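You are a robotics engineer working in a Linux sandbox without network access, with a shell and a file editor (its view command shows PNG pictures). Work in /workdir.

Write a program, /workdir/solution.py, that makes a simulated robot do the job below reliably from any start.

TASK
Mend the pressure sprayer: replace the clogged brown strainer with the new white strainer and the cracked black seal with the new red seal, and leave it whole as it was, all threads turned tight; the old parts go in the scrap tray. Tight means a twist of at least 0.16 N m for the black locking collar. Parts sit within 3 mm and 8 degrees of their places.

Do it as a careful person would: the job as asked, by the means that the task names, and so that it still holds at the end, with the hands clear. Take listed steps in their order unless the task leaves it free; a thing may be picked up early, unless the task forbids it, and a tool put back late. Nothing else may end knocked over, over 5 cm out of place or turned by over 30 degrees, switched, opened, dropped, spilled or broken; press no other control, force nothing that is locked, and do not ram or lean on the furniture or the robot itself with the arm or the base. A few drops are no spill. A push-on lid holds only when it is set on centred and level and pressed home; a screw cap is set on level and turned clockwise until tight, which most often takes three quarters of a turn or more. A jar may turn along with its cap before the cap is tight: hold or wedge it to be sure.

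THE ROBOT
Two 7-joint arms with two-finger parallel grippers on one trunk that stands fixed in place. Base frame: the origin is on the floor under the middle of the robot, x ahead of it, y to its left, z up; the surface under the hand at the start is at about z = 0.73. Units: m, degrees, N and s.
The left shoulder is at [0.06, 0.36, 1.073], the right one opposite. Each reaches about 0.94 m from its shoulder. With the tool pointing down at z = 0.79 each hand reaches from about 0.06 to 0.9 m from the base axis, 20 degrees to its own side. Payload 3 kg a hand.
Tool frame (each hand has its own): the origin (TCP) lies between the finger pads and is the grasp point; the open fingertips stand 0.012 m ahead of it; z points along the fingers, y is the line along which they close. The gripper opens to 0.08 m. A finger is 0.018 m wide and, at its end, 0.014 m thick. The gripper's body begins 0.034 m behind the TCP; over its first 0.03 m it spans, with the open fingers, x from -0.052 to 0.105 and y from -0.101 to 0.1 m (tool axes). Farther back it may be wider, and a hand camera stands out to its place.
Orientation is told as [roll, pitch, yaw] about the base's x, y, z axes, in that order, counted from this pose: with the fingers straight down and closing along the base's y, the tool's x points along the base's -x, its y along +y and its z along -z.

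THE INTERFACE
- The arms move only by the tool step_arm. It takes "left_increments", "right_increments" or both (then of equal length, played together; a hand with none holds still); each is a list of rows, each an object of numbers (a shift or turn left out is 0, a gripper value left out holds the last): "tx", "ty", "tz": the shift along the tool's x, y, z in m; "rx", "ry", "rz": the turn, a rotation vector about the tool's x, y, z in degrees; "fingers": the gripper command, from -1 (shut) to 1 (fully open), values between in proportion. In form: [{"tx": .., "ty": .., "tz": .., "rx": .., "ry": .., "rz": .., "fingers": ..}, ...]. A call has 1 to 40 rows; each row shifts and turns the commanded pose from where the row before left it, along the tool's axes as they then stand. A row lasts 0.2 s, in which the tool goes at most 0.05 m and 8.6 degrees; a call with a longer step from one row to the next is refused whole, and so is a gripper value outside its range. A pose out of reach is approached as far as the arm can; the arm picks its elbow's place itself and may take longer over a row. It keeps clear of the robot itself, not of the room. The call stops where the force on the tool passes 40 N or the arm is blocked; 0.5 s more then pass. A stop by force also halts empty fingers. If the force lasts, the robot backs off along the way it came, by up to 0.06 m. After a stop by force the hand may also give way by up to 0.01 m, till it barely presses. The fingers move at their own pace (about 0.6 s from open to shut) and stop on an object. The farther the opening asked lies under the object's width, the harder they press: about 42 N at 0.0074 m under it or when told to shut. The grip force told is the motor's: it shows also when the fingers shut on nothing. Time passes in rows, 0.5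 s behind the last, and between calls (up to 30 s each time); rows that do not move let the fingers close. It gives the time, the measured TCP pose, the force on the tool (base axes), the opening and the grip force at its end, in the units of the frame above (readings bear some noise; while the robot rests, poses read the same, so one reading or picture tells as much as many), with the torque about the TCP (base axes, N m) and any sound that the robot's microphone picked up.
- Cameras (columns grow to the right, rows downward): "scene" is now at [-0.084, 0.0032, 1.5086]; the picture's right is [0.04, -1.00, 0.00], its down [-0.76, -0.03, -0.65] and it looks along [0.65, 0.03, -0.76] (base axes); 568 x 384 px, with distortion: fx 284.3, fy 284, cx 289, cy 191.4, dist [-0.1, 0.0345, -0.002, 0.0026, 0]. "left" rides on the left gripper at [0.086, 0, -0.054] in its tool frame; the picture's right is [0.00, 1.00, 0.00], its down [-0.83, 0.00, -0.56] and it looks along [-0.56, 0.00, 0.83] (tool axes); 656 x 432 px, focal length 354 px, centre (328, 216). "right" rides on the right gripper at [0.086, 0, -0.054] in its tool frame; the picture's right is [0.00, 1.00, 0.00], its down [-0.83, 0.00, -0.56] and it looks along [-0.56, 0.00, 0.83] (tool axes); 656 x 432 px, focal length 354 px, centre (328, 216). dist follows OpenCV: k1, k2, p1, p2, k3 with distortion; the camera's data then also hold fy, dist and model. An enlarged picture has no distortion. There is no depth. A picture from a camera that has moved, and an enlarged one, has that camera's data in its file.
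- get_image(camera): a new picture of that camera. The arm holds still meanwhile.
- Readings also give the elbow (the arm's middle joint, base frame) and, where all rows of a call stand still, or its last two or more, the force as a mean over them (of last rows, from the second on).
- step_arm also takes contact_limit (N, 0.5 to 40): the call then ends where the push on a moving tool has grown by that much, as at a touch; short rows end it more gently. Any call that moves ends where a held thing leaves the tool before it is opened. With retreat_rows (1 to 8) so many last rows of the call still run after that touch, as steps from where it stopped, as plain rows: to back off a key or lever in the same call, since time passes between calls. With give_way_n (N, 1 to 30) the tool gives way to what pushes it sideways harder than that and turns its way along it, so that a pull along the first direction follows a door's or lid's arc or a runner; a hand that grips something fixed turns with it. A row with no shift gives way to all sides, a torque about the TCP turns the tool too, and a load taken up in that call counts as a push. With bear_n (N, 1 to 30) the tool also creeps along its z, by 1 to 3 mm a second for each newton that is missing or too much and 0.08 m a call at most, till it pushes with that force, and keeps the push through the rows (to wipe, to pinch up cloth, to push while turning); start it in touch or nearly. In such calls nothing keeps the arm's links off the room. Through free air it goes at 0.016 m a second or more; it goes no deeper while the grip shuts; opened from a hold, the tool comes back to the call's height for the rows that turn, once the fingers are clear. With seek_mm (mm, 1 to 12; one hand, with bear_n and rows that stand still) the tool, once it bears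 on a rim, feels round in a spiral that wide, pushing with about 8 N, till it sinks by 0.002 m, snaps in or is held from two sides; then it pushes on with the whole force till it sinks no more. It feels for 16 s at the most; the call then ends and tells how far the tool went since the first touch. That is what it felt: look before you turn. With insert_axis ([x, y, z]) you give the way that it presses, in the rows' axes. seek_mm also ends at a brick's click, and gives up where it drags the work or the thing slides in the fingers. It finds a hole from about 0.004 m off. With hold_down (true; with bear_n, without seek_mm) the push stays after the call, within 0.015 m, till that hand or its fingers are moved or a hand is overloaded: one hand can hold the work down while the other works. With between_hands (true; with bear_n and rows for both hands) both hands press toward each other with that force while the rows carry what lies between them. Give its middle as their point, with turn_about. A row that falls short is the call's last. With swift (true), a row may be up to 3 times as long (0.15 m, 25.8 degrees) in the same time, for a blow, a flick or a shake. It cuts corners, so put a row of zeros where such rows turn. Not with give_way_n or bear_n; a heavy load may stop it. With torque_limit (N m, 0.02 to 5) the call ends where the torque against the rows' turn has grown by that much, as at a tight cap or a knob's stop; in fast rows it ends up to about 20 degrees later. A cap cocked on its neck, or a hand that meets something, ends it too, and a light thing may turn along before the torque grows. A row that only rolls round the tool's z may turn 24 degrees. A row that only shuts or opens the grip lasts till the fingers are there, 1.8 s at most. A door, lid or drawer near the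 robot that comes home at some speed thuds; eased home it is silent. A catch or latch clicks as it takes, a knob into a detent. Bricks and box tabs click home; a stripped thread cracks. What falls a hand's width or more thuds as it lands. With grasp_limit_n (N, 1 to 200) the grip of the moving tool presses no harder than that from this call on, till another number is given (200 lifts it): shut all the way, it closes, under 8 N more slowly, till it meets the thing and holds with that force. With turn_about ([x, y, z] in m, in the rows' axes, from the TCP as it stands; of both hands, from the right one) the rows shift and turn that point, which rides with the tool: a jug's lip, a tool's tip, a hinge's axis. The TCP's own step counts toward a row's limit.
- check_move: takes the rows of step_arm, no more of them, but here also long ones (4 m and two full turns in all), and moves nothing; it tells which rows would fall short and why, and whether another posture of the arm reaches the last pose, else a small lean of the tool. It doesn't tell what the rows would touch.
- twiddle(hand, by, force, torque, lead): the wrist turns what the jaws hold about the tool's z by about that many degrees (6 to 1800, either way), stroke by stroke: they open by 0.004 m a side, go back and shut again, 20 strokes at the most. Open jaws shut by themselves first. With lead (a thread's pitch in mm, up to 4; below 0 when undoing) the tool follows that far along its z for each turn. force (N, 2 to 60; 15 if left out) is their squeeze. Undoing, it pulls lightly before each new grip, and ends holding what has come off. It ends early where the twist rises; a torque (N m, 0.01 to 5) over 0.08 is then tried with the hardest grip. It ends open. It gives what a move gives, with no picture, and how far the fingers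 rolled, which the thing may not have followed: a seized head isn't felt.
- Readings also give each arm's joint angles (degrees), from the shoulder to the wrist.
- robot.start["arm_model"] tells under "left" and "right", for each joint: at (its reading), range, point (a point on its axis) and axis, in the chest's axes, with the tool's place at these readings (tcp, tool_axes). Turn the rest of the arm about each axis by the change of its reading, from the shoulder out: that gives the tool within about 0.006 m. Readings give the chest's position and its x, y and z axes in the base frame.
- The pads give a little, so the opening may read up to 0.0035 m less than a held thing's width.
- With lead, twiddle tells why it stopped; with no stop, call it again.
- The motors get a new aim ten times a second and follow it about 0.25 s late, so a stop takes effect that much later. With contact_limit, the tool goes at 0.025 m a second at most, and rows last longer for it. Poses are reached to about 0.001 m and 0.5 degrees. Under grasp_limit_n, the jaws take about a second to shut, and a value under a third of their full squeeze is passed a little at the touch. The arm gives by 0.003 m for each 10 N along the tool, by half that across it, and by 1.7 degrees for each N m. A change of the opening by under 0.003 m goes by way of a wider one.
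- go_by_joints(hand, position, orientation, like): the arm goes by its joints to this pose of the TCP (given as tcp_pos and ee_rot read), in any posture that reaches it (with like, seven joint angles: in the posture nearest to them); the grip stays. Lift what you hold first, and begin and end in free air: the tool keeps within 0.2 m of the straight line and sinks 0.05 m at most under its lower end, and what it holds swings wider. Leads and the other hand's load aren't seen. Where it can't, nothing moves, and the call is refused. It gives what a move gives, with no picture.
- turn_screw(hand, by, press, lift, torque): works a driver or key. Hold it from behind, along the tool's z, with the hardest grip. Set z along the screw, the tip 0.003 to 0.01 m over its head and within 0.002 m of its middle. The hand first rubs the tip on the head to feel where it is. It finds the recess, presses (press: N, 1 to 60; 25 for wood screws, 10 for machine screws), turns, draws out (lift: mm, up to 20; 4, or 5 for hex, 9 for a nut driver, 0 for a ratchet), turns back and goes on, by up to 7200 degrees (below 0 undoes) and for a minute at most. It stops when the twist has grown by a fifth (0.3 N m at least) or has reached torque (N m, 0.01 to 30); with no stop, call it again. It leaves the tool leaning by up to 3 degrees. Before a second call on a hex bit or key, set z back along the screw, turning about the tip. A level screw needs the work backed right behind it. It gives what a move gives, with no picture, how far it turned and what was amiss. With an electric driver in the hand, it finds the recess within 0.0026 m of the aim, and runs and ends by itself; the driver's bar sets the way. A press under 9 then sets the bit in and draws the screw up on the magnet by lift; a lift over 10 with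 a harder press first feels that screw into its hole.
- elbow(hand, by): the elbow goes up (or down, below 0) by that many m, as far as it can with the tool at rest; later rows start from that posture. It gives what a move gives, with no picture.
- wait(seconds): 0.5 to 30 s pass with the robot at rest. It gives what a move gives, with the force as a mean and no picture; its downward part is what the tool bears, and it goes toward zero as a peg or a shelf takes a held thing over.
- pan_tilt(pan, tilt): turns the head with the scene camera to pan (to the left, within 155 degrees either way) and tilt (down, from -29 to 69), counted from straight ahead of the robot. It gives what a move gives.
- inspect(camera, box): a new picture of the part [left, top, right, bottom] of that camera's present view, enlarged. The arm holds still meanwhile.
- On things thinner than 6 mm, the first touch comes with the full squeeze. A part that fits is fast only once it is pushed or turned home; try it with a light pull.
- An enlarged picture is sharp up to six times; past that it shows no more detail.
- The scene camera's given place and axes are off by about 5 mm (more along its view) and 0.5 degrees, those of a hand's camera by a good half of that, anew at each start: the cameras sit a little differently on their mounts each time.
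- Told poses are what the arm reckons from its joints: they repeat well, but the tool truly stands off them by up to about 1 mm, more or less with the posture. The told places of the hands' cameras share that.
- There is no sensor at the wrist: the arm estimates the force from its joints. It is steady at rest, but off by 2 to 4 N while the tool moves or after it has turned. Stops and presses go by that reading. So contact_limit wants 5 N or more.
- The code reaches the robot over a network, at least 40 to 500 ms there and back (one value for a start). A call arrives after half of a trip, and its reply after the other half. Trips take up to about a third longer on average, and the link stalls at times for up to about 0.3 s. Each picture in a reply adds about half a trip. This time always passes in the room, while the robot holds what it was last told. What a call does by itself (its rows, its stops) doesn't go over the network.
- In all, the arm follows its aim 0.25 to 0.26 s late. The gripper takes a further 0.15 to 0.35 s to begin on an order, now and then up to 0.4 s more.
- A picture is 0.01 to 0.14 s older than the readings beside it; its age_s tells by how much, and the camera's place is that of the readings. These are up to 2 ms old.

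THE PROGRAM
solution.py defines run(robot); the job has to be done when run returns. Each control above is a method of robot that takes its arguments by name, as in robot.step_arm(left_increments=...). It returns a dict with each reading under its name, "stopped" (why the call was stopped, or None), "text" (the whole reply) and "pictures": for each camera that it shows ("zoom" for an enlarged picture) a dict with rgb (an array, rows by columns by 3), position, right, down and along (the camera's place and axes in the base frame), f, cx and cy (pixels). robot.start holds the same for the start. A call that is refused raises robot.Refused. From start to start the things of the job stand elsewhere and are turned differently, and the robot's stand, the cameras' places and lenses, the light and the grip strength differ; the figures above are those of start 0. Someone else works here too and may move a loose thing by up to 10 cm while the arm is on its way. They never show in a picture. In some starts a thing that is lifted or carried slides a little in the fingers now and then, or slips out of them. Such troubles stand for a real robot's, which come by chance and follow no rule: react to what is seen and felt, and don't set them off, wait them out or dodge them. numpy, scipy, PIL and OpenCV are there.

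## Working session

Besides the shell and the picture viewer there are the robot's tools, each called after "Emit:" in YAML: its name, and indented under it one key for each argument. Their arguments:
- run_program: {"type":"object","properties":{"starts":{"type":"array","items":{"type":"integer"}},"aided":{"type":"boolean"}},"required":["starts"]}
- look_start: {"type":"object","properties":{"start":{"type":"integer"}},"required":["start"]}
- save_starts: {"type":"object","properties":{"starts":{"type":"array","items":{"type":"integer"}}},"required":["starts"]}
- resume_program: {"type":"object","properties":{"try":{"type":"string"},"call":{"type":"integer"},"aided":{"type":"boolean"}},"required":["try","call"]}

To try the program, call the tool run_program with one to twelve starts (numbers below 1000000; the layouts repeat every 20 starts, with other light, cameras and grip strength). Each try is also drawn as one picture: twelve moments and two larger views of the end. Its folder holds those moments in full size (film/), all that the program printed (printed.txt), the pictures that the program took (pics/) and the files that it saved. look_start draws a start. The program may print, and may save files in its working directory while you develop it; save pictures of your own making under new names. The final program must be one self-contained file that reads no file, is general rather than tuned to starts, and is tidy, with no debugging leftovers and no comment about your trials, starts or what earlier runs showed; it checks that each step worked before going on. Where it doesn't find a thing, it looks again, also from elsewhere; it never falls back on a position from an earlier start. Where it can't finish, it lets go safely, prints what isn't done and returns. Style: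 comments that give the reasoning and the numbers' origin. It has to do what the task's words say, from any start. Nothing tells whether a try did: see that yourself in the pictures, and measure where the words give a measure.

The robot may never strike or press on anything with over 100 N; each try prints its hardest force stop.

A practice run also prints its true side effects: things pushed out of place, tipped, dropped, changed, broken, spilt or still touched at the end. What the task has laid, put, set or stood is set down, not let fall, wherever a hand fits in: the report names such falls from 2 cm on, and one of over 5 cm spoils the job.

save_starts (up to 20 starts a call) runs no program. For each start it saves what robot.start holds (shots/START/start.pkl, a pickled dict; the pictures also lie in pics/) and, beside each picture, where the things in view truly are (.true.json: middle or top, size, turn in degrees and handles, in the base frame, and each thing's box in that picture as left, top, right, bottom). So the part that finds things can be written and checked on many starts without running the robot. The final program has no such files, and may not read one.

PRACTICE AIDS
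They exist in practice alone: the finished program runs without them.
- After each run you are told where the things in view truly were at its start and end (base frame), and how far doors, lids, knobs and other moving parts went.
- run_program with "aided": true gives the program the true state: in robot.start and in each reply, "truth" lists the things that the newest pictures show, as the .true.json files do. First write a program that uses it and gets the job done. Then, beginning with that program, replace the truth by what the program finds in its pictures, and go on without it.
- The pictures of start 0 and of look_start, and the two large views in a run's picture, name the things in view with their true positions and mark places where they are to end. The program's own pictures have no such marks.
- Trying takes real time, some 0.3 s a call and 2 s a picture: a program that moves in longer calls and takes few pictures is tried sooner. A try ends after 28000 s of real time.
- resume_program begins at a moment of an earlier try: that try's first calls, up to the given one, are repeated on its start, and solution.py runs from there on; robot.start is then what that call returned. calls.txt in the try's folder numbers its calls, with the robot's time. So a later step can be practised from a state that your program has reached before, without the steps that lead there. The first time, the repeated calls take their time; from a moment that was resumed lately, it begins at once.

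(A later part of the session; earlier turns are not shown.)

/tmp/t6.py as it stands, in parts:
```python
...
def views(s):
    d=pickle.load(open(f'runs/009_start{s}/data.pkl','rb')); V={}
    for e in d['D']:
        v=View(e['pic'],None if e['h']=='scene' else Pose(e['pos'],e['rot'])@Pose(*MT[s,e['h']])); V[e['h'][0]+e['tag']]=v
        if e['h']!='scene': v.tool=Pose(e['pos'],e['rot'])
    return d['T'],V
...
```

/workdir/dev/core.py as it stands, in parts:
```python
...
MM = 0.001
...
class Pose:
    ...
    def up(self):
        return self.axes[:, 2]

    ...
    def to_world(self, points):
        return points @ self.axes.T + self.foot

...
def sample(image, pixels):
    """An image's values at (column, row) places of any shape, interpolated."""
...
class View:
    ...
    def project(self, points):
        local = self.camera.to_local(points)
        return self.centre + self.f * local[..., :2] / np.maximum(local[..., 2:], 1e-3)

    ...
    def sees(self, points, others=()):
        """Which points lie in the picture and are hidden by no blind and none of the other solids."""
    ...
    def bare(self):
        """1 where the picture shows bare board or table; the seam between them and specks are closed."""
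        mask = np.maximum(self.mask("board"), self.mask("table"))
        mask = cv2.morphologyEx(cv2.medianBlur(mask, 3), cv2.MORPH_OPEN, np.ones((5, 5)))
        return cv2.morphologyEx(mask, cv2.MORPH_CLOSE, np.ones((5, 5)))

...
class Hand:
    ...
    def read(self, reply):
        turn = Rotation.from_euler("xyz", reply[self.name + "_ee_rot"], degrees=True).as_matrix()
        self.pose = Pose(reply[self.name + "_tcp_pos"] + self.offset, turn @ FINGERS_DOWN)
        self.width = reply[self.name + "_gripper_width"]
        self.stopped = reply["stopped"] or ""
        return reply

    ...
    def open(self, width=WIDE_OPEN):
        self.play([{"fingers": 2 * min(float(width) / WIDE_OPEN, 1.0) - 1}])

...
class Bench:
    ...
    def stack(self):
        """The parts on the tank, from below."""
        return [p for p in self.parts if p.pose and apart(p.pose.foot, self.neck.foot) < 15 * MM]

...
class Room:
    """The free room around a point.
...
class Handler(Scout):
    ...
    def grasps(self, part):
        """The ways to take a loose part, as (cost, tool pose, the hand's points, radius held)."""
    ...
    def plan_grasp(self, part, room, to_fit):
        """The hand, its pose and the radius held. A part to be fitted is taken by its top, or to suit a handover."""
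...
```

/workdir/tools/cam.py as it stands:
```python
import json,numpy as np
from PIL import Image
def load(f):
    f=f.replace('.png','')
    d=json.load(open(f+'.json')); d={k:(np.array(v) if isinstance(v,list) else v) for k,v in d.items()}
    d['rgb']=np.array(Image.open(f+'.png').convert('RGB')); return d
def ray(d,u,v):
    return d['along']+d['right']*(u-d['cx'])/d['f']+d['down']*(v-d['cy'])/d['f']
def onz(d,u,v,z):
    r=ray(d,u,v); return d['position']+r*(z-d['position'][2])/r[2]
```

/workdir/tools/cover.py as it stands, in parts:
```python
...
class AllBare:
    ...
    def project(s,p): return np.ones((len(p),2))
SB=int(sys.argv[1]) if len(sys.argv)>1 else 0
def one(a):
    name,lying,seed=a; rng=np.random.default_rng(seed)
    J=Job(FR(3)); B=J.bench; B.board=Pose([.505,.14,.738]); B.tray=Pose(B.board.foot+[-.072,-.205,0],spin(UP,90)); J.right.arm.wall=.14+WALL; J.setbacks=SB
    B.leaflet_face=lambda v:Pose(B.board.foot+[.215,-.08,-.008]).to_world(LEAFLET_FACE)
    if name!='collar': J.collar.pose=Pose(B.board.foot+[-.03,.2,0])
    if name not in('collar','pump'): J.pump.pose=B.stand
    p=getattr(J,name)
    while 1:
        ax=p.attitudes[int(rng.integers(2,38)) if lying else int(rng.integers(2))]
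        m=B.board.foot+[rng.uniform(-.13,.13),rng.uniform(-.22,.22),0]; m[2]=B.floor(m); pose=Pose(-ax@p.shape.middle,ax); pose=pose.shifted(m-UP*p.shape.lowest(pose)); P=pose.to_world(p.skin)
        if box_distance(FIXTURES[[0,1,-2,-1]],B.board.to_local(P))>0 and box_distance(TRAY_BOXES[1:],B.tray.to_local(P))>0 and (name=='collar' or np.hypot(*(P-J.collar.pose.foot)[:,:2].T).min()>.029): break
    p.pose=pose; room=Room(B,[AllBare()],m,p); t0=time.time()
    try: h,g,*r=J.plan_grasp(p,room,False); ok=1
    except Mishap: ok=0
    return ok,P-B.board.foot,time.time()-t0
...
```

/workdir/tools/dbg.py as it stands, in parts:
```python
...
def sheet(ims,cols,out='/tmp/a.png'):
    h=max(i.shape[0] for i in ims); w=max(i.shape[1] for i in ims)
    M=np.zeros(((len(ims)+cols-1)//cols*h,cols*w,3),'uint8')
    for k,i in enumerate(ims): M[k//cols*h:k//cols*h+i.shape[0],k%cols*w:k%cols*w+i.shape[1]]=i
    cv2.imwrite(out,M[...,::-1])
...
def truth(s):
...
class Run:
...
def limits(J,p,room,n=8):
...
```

View /tmp/a.png

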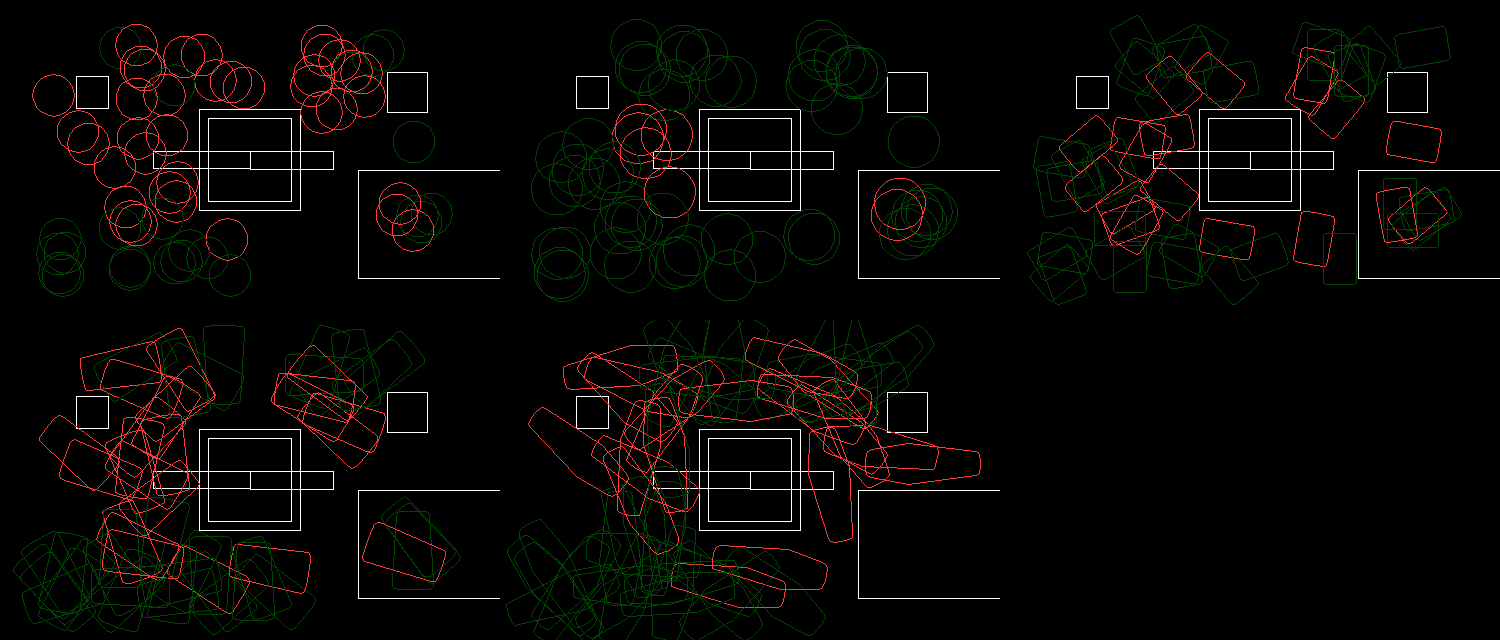

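```bash
cd /workdir && cat tools/dbg.py; cat dev/aid.py; cat tools/ed.py; cat py
```

```text
import sys; sys.path.insert(0,'/workdir/dev'); sys.path.insert(0,'/workdir/tools')
from core import *
import pickle,json,glob,time
from cam import load
np.set_printoptions(precision=2,suppress=True,linewidth=170)
def draw(view,items,tag='',gamma=0.6,size=None,up=1):
    im=(255*(view.rgb/255)**gamma).astype('uint8').copy()
    if up!=1: im=cv2.resize(im,None,fx=up,fy=up,interpolation=cv2.INTER_CUBIC)
    for k,it in enumerate(items):
        for p in view.outline(*it)[1]:
            cv2.circle(im,tuple(np.int32(((p+.5)*up-.5)*16)),16,[(0,255,0),(255,0,255),(0,255,255),(255,255,0)][k%4],-1,cv2.LINE_AA,4)
    if size: im=cv2.resize(im,size,interpolation=cv2.INTER_AREA)
    cv2.putText(im,tag,(4,14),0,0.45,(255,255,0))
    return im
def sheet(ims,cols,out='/tmp/a.png'):
    h=max(i.shape[0] for i in ims); w=max(i.shape[1] for i in ims)
    M=np.zeros(((len(ims)+cols-1)//cols*h,cols*w,3),'uint8')
    for k,i in enumerate(ims): M[k//cols*h:k//cols*h+i.shape[0],k%cols*w:k%cols*w+i.shape[1]]=i
    cv2.imwrite(out,M[...,::-1])
def ringres(shape,obs,reach=1*MM):
    """per outline corner / side: dr,dz (mm) that the pictures ask for. obs=[(view,pose,others)]"""
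    acc={}
    for view,pose,others in obs:
        P,px,n=view.outline(shape,pose,others)
        if not len(P): continue
        m,c=view.nearest_edges(px,n,reach*view.scale(P[0]))
        L=pose.to_local(P); r=np.hypot(L[:,0],L[:,1]); out=unit(L*[1,1,0])@pose.axes.T
        J=np.einsum('ni,nij->nj',n,view.slopes(P))/view.scale(P[0]); m=m/view.scale(P[0])/MM
        for i in range(len(P)):
            d=np.hypot(*(shape.outline-[r[i],L[i,2]]).T); k=d.argmin()
            key=('ring',int(k),*np.round(shape.outline[k]/MM,1).tolist()) if d[k]<1e-6 else ('side',0,float(round(r[i]/MM,1)),0)
            acc.setdefault(key,[]).append((J[i]@out[i],J[i]@pose.up,m[i],c[i]))
    for key in sorted(acc):
        a=np.array(acc[key]); x=np.zeros(2)
        for it in range(8):
            e=a[:,2]-a[:,:2]@x; w=a[:,3]/(1+(e/0.25)**2)**2
            x=np.linalg.solve(a[:,:2].T@(a[:,:2]*w[:,None])+np.eye(2)*.3,a[:,:2].T@(w*a[:,2]))
        print(key,'n',len(a),'dr,dz',x,'found %.2f'%np.mean((a[:,3]>.4)&(abs(e)<.3)))
def truth(s):
    T={}
    for f in glob.glob(f'/workdir/shots/{s%20}/pics/*.true.json'):
        d=json.load(open(f))
        for v in d.values():
            if isinstance(v,list):
                for t in v:
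                    if isinstance(t,dict): T[t['name']]=t
    return T
import core
class Run:
    def __init__(s,n,st):
        s.d='/workdir/runs/%03d_start%d'%(n,st); s.R=pickle.load(open(s.d+'/rec.pkl','rb'))
        s.pics=sorted((f[:-4] for f in glob.glob(s.d+'/pics/*.png') if '/000_' not in f),key=lambda f:int(f.split('/')[-1].split('_')[0]))
    def view(s,v): return View(load(s.pics[v['seq']]),Pose(*v['cam']),[(Pose(*a),b,c) for a,b,c in v['blinds']],v['green'])
    def __getitem__(s,k):
        r=dict(s.R[k]); r['views']=[s.view(v) for v in r.get('views',[])]
        if 'shape' in r: r['shape']=getattr(core,r['shape']); r['others']=[(getattr(core,a),Pose(*p)) for a,p in r['others']]
        for k in ('pose','guess','first','board','tray'):
            if r.get(k) is not None: r[k]=Pose(*r[k])
        return type('R',(),r)
    def show(s,ks,cols=3,size=(420,277)):
        sheet([draw(v,[(r.shape,r.pose,r.others)] if hasattr(r,'shape') else [],'r%d'%k,size=size) for k in ks for r in [s[k]] for v in (r.views if r.who=='room' else r.views[-1:])],cols)
def roomimg(tops,corner,pts=None,up=4):
    im=cv2.applyColorMap(np.uint8(np.clip(np.float32(tops),0,.26)/.26*255),cv2.COLORMAP_TURBO)[...,::-1]; im=np.ascontiguousarray(cv2.resize(im,None,fx=up,fy=up,interpolation=0))
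    if pts is not None:
        for p in ((pts-corner)[:,:2]/.005+.5)*up: cv2.circle(im,(int(p[1]),int(p[0])),0,(255,255,255),-1)
    return np.ascontiguousarray(im[::-1,::-1])
class FR:
    Refused=Exception
    def __init__(s,n): s.start=pickle.load(open(f'/workdir/shots/{n%20}/start.pkl','rb'))
def scene_view(s):
    p=dict(FR(s).start['pictures']['scene'])
    K=np.array([[p.get('fx',p['f']),0,p['cx']-.5],[0,p.get('fy',p['f']),p['cy']-.5],[0,0,1]]); K2=K.copy(); K2[1,1]=K2[0,0]
    p['rgb']=cv2.undistort(p['rgb'],K,np.array(p['dist']),None,K2); return View(p)
def setup(n,st,k,name):
    R=Run(n,st); m=R[k]; J=Job(FR(st)); B=J.bench; B.board,B.tray=m.board,m.tray; J.left.arm.wall=J.right.arm.wall=B.board.foot[1]+WALL
    if hasattr(m,'leaflet'): B.leaflet=Pose(*m.leaflet)
    else: B.see_leaflet(scene_view(st))
    for p,q in zip(B.parts,m.parts): p.pose=q and Pose(*q)
    p=getattr(J,name); return R,J,p,m
def limits(J,p,room,n=8):
    N=J.bench.board.foot; out=[]
    for c,pose,pts,rad in J.grasps(p):
        P=pose.to_world(pts); d=ndimage.map_coordinates(room.distance,((P-room.corner)/room.CELL).T,order=1,mode='nearest')
        out.append((d.min(),c,pose,pts[d.argmin()],P[d.argmin()]))
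    for d,c,pose,a,b in best_first(out)[:n]:
        def why(h):
            q=h.posture(pose) if J.may_take(h,pose) else None
            return 'x' if q is None else 'f%.0f%s'%((room.clearance(h.arm.forearm(q))-Arm.RADIUS)/MM,'+' if J.reaches(h,pose,room) else '-')
        print('%.1f cost %.1f'%(d/MM,c/MM),J.left.angles(pose).round(),'pt',(a/MM).round(),'world',((b-N)/MM).round(),[why(h) for h in (J.left,J.right)])


# ---- dev helpers
import pickle, time as _time, sys as _sys
LOG=open('log.txt','w')
def fmt(x):
    if isinstance(x,np.ndarray): return '['+' '.join('%.1f'%v for v in x)+']'
    return '%.2f'%x if isinstance(x,(float,np.floating)) else str(x)
def log(*a):
    print('#%d %.0fs'%(SPY.n,SPY.t),*map(fmt,a),file=LOG,flush=True)
TRACK=[]
class Spy:
    def __init__(s,r):
        global SPY; SPY=s
        s.r=r; s.start=r.start; s.Refused=r.Refused; s.T={}; s.t=0; s.n=0; s.pic=0; s.fresh=set(); s.note(r.start); s.hook=None
    def note(s,x):
        s.fresh={t['name'] for t in x.get('truth') or []}
        for t in x.get('truth') or []:
            if 'centre' in t: s.T[t['name']]=t
        s.t=x.get('time_s',s.t); s.last=x
        if 'left_elbow' in x: TRACK.append([s.n,s.t]+[v for h in ('left','right') for k in ('_tcp_pos','_elbow','_joint angles') for v in x[h+k]])
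    def __getattr__(s,k):
        def f(**kw):
            s.n+=1
            if s.hook: kw=s.hook(k,kw) or kw
            x=getattr(s.r,k)(**kw); s.note(x)
            for p in (x.get('pictures') or {}).values(): p['seq']=s.pic; s.pic+=1
            L=[l[:130] for l in x['text'].split('\n') if l and not l.startswith(('left_','right_','time_s','chest','head pan','left joints allow','right joints allow','stops so far','every row','hardest press'))]
            if L and k not in ('inspect','get_image','wait'): log('     >',k,' | '.join(L).replace('the force on the tool changed by as much as was asked','TOUCH').split('; the commanded')[0])
            return x
        return f
NAMES={'old strainer':'brown strainer','new strainer':'white strainer','old seal':'black seal','new seal':'red seal','pump':'air pump','collar':'collar'}
def terr(part,pose):
    for n in SPY.fresh:
        if NAMES[part.name] in n and n in SPY.T: return 'err '+fmt((pose.to_world(part.shape.middle)-SPY.T[n]['centre'])/MM)+' ttilt %s'%SPY.T[n].get('tilt')
    return ''
REC=[]
def _p(p): return None if p is None else (p.foot.copy(),p.axes.copy())
def _v(v): return dict(seq=v.seq,cam=_p(v.camera),blinds=[(_p(a),b,c) for a,b,c in v.blinds],green=v.green)
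def _s(s): return next(k for k,v in globals().items() if v is s)
_vi=View.__init__
def vi(self,picture,*a,**k): _vi(self,picture,*a,**k); self.seq=picture.get('seq')
View.__init__=vi
_fi=Fit.__init__; LAST=[None]
def fi(self,views,shape,pose,shift,turn,others=(),*a,**k):
    _fi(self,views,shape,pose,shift,turn,others,*a,**k); f=_sys._getframe(1); who=f.f_code.co_name; LAST[0]=self
    if who in ('spot',): return
    REC.append(dict(who=who,n=SPY.n,views=[_v(v) for v in views],shape=_s(shape),guess=_p(pose),pose=_p(self.pose),share=self.share,score=self.score,others=[(_s(s),_p(p)) for s,p in others],
                    part=getattr(f.f_locals.get('part'),'name',None),first=_p(f.f_locals.get('guess')),truth={n:SPY.T[n] for n in SPY.fresh if n in SPY.T}))
    if who not in ('recognise','check_grip'): log('   fit r%d'%(len(REC)-1),who,_s(shape),self.share,(self.pose.foot-JOB.bench.neck.foot)/MM,'tilt',angle(self.pose.up,UP))
Fit.__init__=fi
_rec=recognise
def recognise(views,part,guess,reach,leans=(),others=(),**k):
    n=len(REC); r=_rec(views,part,guess,reach,leans,others,**k); i=max(range(n,len(REC)),key=lambda i:REC[i]['score']); F=REC[i]; p=Pose(*F['pose'])
    log('   rec r%d'%i,_sys._getframe(1).f_code.co_name,part.name,'OK' if r else 'NO',F['share'],'sc',*[x['score'] for x in REC[n:]],'tint',float(tint_share(views,part,p,others)),(p.foot-JOB.bench.neck.foot)/MM,'tilt',angle(p.up,UP),terr(part,p)); return r
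_cg=Hand.check_grip
def cg(self,*a,**k):
    g=self.grip; r=_cg(self,*a,**k); log('   grip r%d'%(len(REC)-1),self.part.name,LAST[0].share,self.grip.foot/MM,'was',g.foot/MM,'lean',np.degrees(self.grip.up[:2]),terr(self.part,self.pose@self.grip)); return r
Hand.check_grip=cg
def trace(cls,name,after=None):
    f=getattr(cls,name)
    def g(self,*a,**k):
        if not after: log(name,*[x.name for x in a if hasattr(x,'name')])
        try: r=f(self,*a,**k)
        except (Mishap,Trouble) as e:
            if not getattr(e,'seen',0): e.seen=1; log('!!!',type(e).__name__,e)
            raise
        if after: log('  ',name,*after(self,r,*a))
        return r
    setattr(cls,name,g)
for n in ('find','find_tray','pick_up','hand_over','put_down','lower_into','lift_off','unscrew','tighten','scrap','install','take_off_collar','take_out_pump','clear_hands','check_tray'): trace(Job,n)
trace(Hand,'feel',lambda h,r,*a:(np.linalg.norm(a[0])/MM,'left',r/MM,'off',(h.pose.foot-h.aim.foot)/MM,'F',np.array(SPY.last[h.name+'_ft_force'])))
trace(Hand,'shut',lambda h,r,*a:(h.name,r,h.width/MM))
trace(Job,'calibrate',lambda j,r,h:(h.name,r/MM,h.mount.foot/MM))
trace(Job,'turn_collar',lambda j,r,h,s,d,t:(d,'turned',h.angles(h.pose)[2]-h.angles(s)[2],'M',SPY.last[h.name+'_wrist_torque'][2],'F',np.array(SPY.last[h.name+'_ft_force'])))
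def _ch(j,r,h,room,*a):
    REC.append(dict(who='room',views=[_v(v) for v in room.views],board=_p(j.bench.board),tray=_p(j.bench.tray),leaflet=_p(j.bench.leaflet),parts=[_p(p.pose) for p in j.bench.parts],tops=np.float16(room.tops),corner=room.corner,pts=r[1].to_world(r[2]).astype('float32') if r else None))
    return ('r%d'%(len(REC)-1),h.name)+(('cost',r[0]/MM,'clear',room.clearance(r[1].to_world(r[2]))/MM,h.angles(r[1]),(r[1].foot-j.bench.board.foot)/MM) if r else ('NONE',))
trace(Job,'choose',_ch)
_ri=Room.__init__
def ri(self,bench,views,*a,**k): _ri(self,bench,views,*a,**k); self.views=views
Room.__init__=ri
_ji=Job.__init__
def ji(self,robot):
    global JOB; JOB=self; _ji(self,robot)
Job.__init__=ji
_run=run
def run(robot):
    spy=Spy(robot)
    if 'INJECT' in globals(): INJECT(spy)
    try: _run(spy)
    finally: log('end cpu',_time.process_time(),[l for l in spy.last['text'].split('\n') if 'hardest' in l]); pickle.dump(REC,open('rec.pkl','wb')); np.save('track.npy',np.array(TRACK))
def sub(f,a,b,n=1):
    p='/workdir/'+f; s=open(p).read(); assert s.count(a)>=1 and (n==0 or s.count(a)==n),(f,s.count(a),a[:70]); open(p,'w').write(s.replace(a,b))
def cut(f,a,b,new):
    p='/workdir/'+f; s=open(p).read(); i=s.index(a); j=s.index(b,i+1) if b else len(s); open(p,'w').write(s[:i]+new+s[j:])
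A,B,C,D,E,F=['src/%s.py'%n for n in 'a_head b_shapes c_vision d_hands e_bench f_job'.split()]
#!/bin/bash
cd /workdir; ./build.sh; PYTHONPATH=$PYTHONPATH:/workdir/tools exec python3 "$@"
```

```bash
cd /workdir && python3 - <<'EOF'
s=open('tools/cover.py').read()
s=s.replace("def one(a):\n    name,lying,seed=a;","def case(name,lying,seed):\n   ")
s=s.replace("    p.pose=pose; room=Room(B,[AllBare()],m,p); t0=time.time()\n","    p.pose=pose; return J,p,Room(B,[AllBare()],m,p),P\ndef one(a):\n    J,p,room,P=case(*a); B=J.bench; t0=time.time()\n")
s=s.replace("SB=int(sys.argv[1]) if len(sys.argv)>1 else 0","SB=int(sys.argv[1]) if len(sys.argv)>1 else 0")
open('tools/cover.py','w').write(s)
EOF
./py - <<'EOF'
from cover import *
for s in range(16):
    J,p,room,P=case('new_seal',0,s)
    G=list(J.grasps(p))
    try: J.plan_grasp(p,room,False); ok=1
    except Mishap: ok=0
    print(s,ok,((p.pose.foot-J.bench.board.foot)/MM).round(),p.pose.up.round(),len(G))
    if not ok: limits(J,p,room,2)
EOF
```

```text
0 1 [ -60. -202.   16.] [ 0. -0. -1.] 24
1 0 [117. -83.  12.] [ 0. -0. -1.] 24
20.0 cost 17.0 [   0.    0. -225.] pt [11. 57. -6.] world [  84. -131.   20.] ['x', 'f1-']
14.2 cost 17.0 [   0.    0. -180.] pt [-11.  57.  -6.] world [ 106. -140.   20.] ['f2-', 'f1-']
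2 0 [-52. 138.  12.] [ 0. -0. -1.] 24
-2.5 cost 17.0 [ 0.  0. 90.] pt [  32.  -58. -110.] world [  6. 106. 124.] ['x', 'f34+']
-2.5 cost 17.0 [ 0.  0. 75.] pt [  19.  -58. -110.] world [ -1. 105. 124.] ['f77+', 'f34+']
3 0 [-68. 133.  12.] [ 0. -0. -1.] 24
-0.5 cost 17.0 [  0.   0. -60.] pt [ 11.  57. -12.] world [-25. 171.  26.] ['f91+', 'x']
-1.3 cost 17.0 [  0.   0. -75.] pt [ -48.   48. -137.] world [-10.  99. 151.] ['f91+', 'x']
4 1 [-109.   47.   12.] [ 0. -0. -1.] 24
5 0 [80.  7. 12.] [ 0. -0. -1.] 24
-2.5 cost 17.0 [ 0.  0. 30.] pt [10. 39.  6.] world [52. 36.  8.] ['f-8-', 'f-8-']
-2.5 cost 17.0 [ 0.  0. 15.] pt [  32.   29. -110.] world [ 42.  27. 124.] ['f-8-', 'f-8-']
6 1 [124. 144.   0.] [0. 0. 1.] 873
7 0 [103. 121.  12.] [ 0. -0. -1.] 24
-2.5 cost 17.0 [  0.   0. -30.] pt [  12. -102.  -47.] world [42. 39. 61.] ['f-4-', 'x']
-2.5 cost 17.0 [ 0.  0. 90.] pt [ 23. 102. -60.] world [ 1. 98. 74.] ['x', 'x']
8 0 [127. -80.  12.] [ 0. -0. -1.] 24
22.1 cost 17.0 [   0.    0. -225.] pt [  23. -102.  -34.] world [215. -24.  48.] ['x', 'f1-']
15.7 cost 17.0 [   0.    0. -210.] pt [106. -15. -40.] world [ 226. -120.   54.] ['f3-', 'f1-']
9 0 [72. 95. 12.] [ 0. -0. -1.] 24
-2.5 cost 17.0 [   0.    0. -135.] pt [ -48.  -48. -151.] world [  4.  95. 165.] ['f-2-', 'x']
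-2.5 cost 17.0 [ 0.  0. 90.] pt [ 12.  73. -34.] world [-1. 84. 48.] ['x', 'x']
10 1 [-76. 145.  12.] [ 0. -0. -1.] 24
11 0 [117.  54.  12.] [ 0. -0. -1.] 24
8.7 cost 17.0 [   0.    0. -195.] pt [ -48.   48. -124.] world [ 58.  20. 138.] ['f-8-', 'x']
2.7 cost 17.0 [   0.    0. -135.] pt [  32. -102.  -60.] world [ 67. 148.  74.] ['f-8-', 'x']
12 1 [ 116. -137.   12.] [ 0. -0. -1.] 24
13 1 [ -62. -186.   16.] [ 0. -0. -1.] 24
14 0 [-36.  89.   0.] [0. 0. 1.] 864
-2.5 cost 12.2 [-18. -18. -45.] pt [-10.  32.   6.] world [ -9. 108.  15.] ['x', 'x']
-2.5 cost 10.4 [-14. -14. -45.] pt [-10.  32.   0.] world [-11. 109.  20.] ['f112+', 'x']
15 0 [ 82. -68.  12.] [ 0. -0. -1.] 24
-2.5 cost 17.0 [ 0.  0. 90.] pt [-23.  73. -47.] world [  9. -45.  61.] ['x', 'f2-']
-2.5 cost 17.0 [ 0.  0. 75.] pt [-3. 46. -6.] world [ 38. -53.  20.] ['x', 'f2-']
```

```bash
cd /workdir && for d in runs/01[3-8]_*; do grep -H -B3 'slipped out' $d/log.txt 2>/dev/null | cut -c6-150; done
```

```text
016_start15/log.txt-#322 447s    shut left True 44.60
016_start15/log.txt-#322 447s lower_into left
016_start15/log.txt-#323 450s      > step_arm heard: thud | stopped in row 10 (left hand): the held thing left the tool
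016_start15/log.txt:#323 450s !!! Mishap the new seal slipped out of the fingers
016_start26/log.txt-#291 423s    shut left True 30.60
016_start26/log.txt-#291 423s lower_into left
016_start26/log.txt-#292 425s      > step_arm stopped in row 9 (left hand): the held thing left the tool
016_start26/log.txt:#292 425s !!! Mishap the pump slipped out of the fingers
016_start7/log.txt-#88 121s    shut left True 56.30
016_start7/log.txt-#89 124s    turn_collar 176.11 turned 176.10 M -0.04 F [-1.2 -2.4 -1.1]
016_start7/log.txt-#93 130s      > step_arm stopped in row 6 (left hand): the held thing left the tool
016_start7/log.txt:#93 130s !!! Mishap the collar slipped out of the fingers
017_start28/log.txt-#109 187s    feel 30.00 left -0.43 off [0.1 -0.2 -0.4] F [-1.3 -0.4 0.6]
017_start28/log.txt-#110 189s    shut left True 30.20
017_start28/log.txt-#111 192s      > step_arm stopped in row 9 (left hand): the held thing left the tool
017_start28/log.txt:#111 192s !!! Mishap the pump slipped out of the fingers
018_start36/log.txt-#349 459s    shut left True 55.60
018_start36/log.txt-#349 459s lower_into left
018_start36/log.txt-#350 462s      > step_arm stopped in row 9 (left hand): the held thing left the tool
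018_start36/log.txt:#350 462s !!! Mishap the collar slipped out of the fingers
```

```bash
cd /workdir && ls runs/019_start41/ runs/019_start41/film | head -40; ./py - <<'EOF'
from dbg import *
T=truth(1)
for k,t in T.items():
    print(k,{a:b for a,b in t.items() if a in('centre','size','top','turn')})
R=Run(19,41); m=R[155]
ims=[]
B=m.board
for v in m.views:
    c=v.project(B.foot+[0,0,.07]); im=(255*(v.rgb/255)**.6).astype('uint8').copy()
    im=cv2.resize(im,None,fx=2,fy=2,interpolation=cv2.INTER_CUBIC); c=np.int32(c*2)
    im=np.pad(im,((300,300),(300,300),(0,0)))[c[1]+300-190:c[1]+300+190,c[0]+300-240:c[0]+300+240]
    ims.append(im)
sheet(ims,3)
EOF
```

```text
runs/019_start41/:
calls.txt
film
film.png
log.txt
pics
printed.txt
rec.pkl
solution.py
track.npy

runs/019_start41/film:
00_0s.png
01_34s.png
02_68s.png
03_111s.png
04_160s.png
05_230s.png
06_354s.png
07_493s.png
08_643s.png
09_754s.png
10_886s.png
11_992s.png
new white strainer {'centre': [0.547, 0.069, 0.78], 'size': [0.046, 0.046, 0.085]}
new red seal {'centre': [0.53, -0.194, 0.744], 'size': [0.046, 0.046, 0.012]}
yellow-handled air pump {'centre': [0.455, 0.09, 0.917], 'size': [0.046, 0.046, 0.126]}
black locking collar {'centre': [0.455, 0.09, 0.922], 'size': [0.057, 0.057, 0.037]}
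scrap tray {'top': [0.383, -0.115, 0.742], 'size': [0.164, 0.114]}
pressure sprayer tank {'centre': [0.455, 0.097, 0.826], 'size': [0.199, 0.092, 0.176]}
white spray button {'centre': [0.562, -0.305, 0.839]}
white spray head {'centre': [0.562, -0.305, 0.807], 'size': [0.021, 0.021, 0.051]}
sprayer repair board {'centre': [0.445, 0.09, 0.756], 'size': [0.62, 0.3, 0.053]}
pink spray button {'centre': [0.632, -0.332, 0.837]}
purple spray button {'centre': [0.689, -0.323, 0.837]}
pink spray head {'centre': [0.632, -0.332, 0.805], 'size': [0.021, 0.021, 0.051]}
purple spray head {'centre': [0.689, -0.323, 0.805], 'size': [0.021, 0.021, 0.051]}
flip lid of the solution bottle {'centre': [0.794, -0.339, 0.893]}
teal cap {'centre': [0.794, -0.339, 0.883], 'size': [0.026, 0.026, 0.02]}
white-topped spray bottle {'centre': [0.562, -0.305, 0.777], 'size': [0.038, 0.038, 0.094]}
```

View /tmp/a.png

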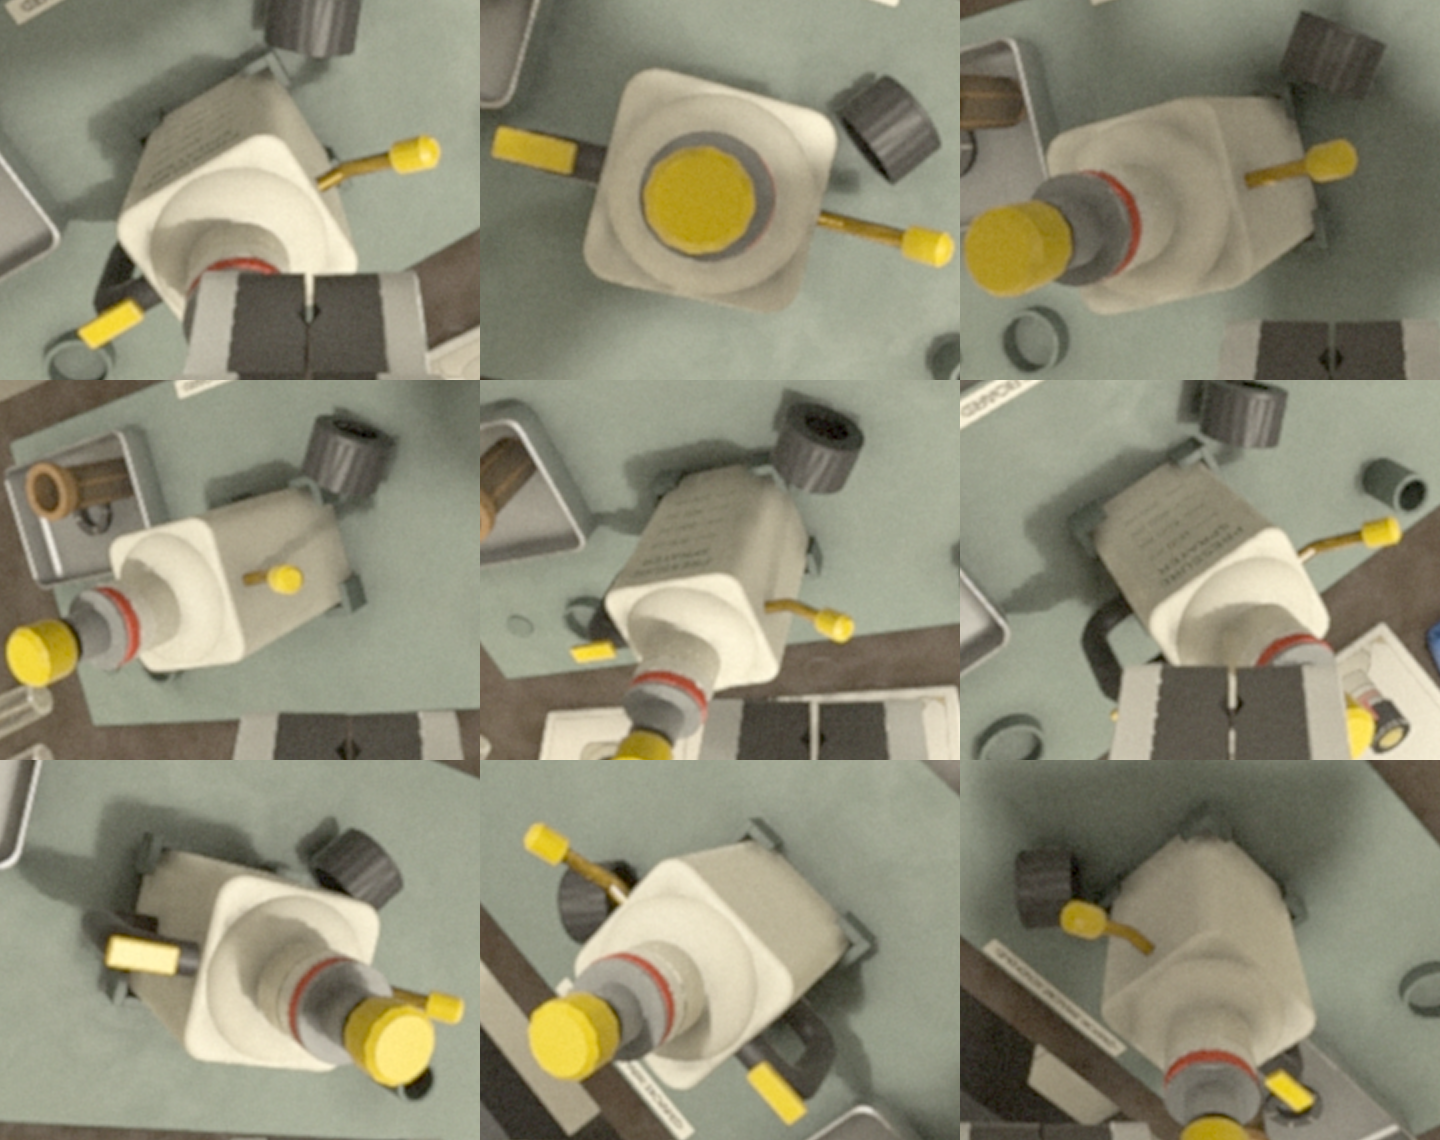

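```bash
cd /workdir && ./py - <<'EOF'
from dbg import *
R=Run(19,41); m=R[155]; B=m.board
boxes=np.array([[(-8,46,122),(8,107,168)],[(-10,-93,45),(10,-46,165)],[(30,30,0),(55,55,22)],[(-55,30,0),(-30,55,22)],[(-55,-55,0),(-30,-30,22)],[(30,-55,0),(55,-30,22)],[(-46,-46,0),(46,46,146)]])*MM
ims=[]
V=[m.views[k] for k in (4,5,6)]
R2=Run(19,53); m2=R2[101]
for v,B in [(v,m.board) for v in V]+[(m2.views[k],m2.board) for k in (4,5,6)]:
    u=3
    c=v.project(B.foot+[0,0,.09]); im=(255*(v.rgb/255)**.6).astype('uint8').copy()
    im=cv2.resize(im,None,fx=u,fy=u,interpolation=cv2.INTER_CUBIC); c=np.int32(c*u)
    for lo,hi in boxes:
        C=np.array(list(itertools.product(*zip(lo,hi))))
        for a in C:
            for b in C:
                if (a!=b).sum()==1: cv2.line(im,*[tuple(np.int32((v.project(B.to_world(p))+.5)*u)) for p in (a,b)],(0,255,255),1)
    im=np.pad(im,((600,600),(600,600),(0,0)))[c[1]+600-230:c[1]+600+230,c[0]+600-300:c[0]+600+300]
    ims.append(cv2.resize(im,(480,368),interpolation=cv2.INTER_AREA))
sheet(ims,3)
EOF
```

```text
(no output)
```

View /tmp/a.png

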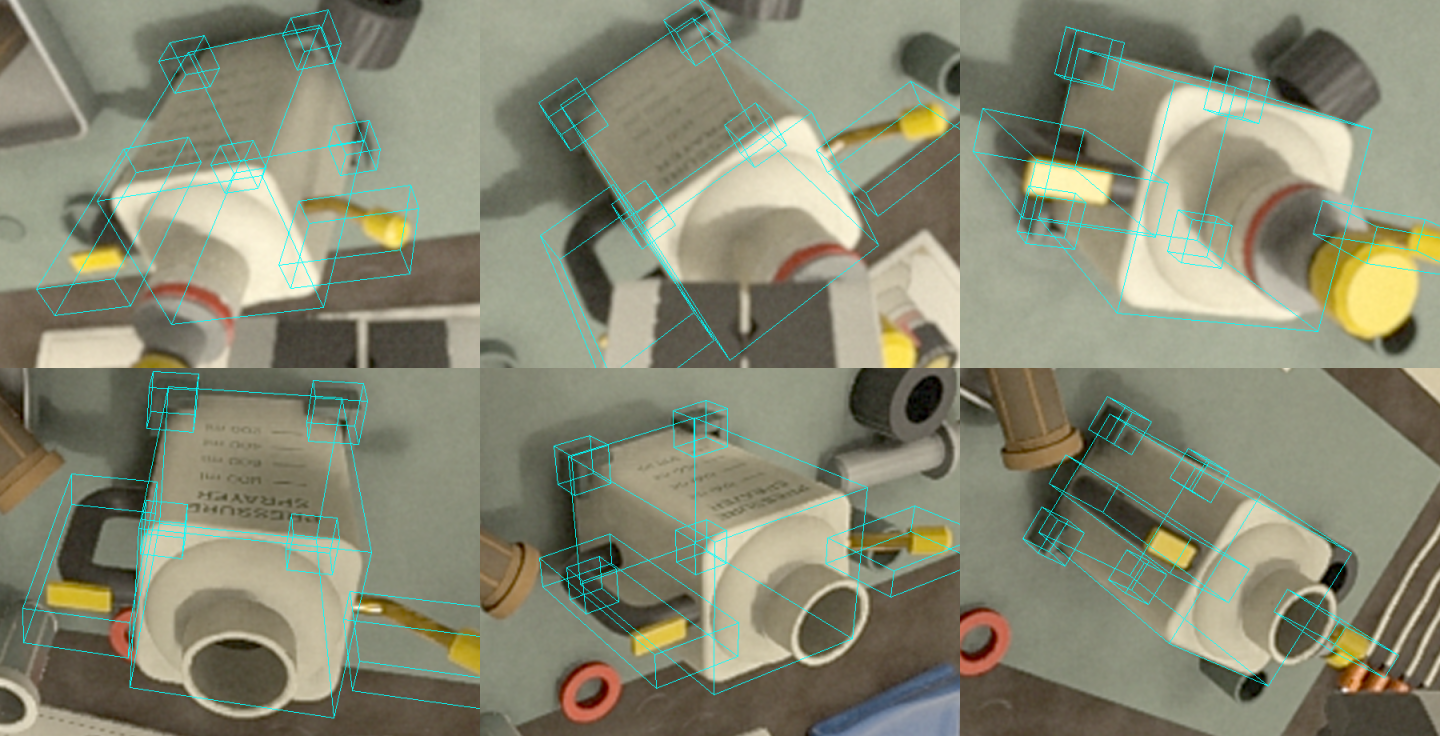

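```bash
cd /workdir && ./py - <<'EOF'
from dbg import *
ims=[]
g=np.stack(np.meshgrid(np.arange(125,-125,-.5),np.arange(200,0,-.5)),-1)*MM
P=np.dstack([0*g[...,0],g])
free=np.zeros(P.shape[:2]); cnt=0*free; cols=[]
for st,ks in ((41,(138,155)),(53,(88,101,216,225))):
    R=Run(19,st)
    for k in ks:
        m=R[k]
        for v in m.views:
            W=m.board.to_world(P); px=v.project(W); s=v.sees(W.reshape(-1,3)).reshape(P.shape[:2])
            free+=sample(v.bare(),px)*s; cnt+=s
            c=sample(v.smooth,px); c[~s]=np.nan; cols.append(c)
a=np.uint8(np.dstack([np.clip(free/np.maximum(cnt,1)*5,0,1)*255]*3)); b=np.uint8(255*(np.nan_to_num(np.nanmedian(cols,0))/255)**.6)
for im in (a,b):
    for z in range(0,200,20): cv2.line(im,(0,400-2*z),(500,400-2*z),(0,160,255)); cv2.putText(im,str(z),(0,398-2*z),0,.35,(255,0,0))
    for y in range(-120,121,20): cv2.line(im,(250-2*y,0),(250-2*y,400),(0,160,255)); cv2.putText(im,str(y),(250-2*y,10),0,.35,(255,0,0))
sheet([a,b],2)
EOF
```

```text
(no output)
```

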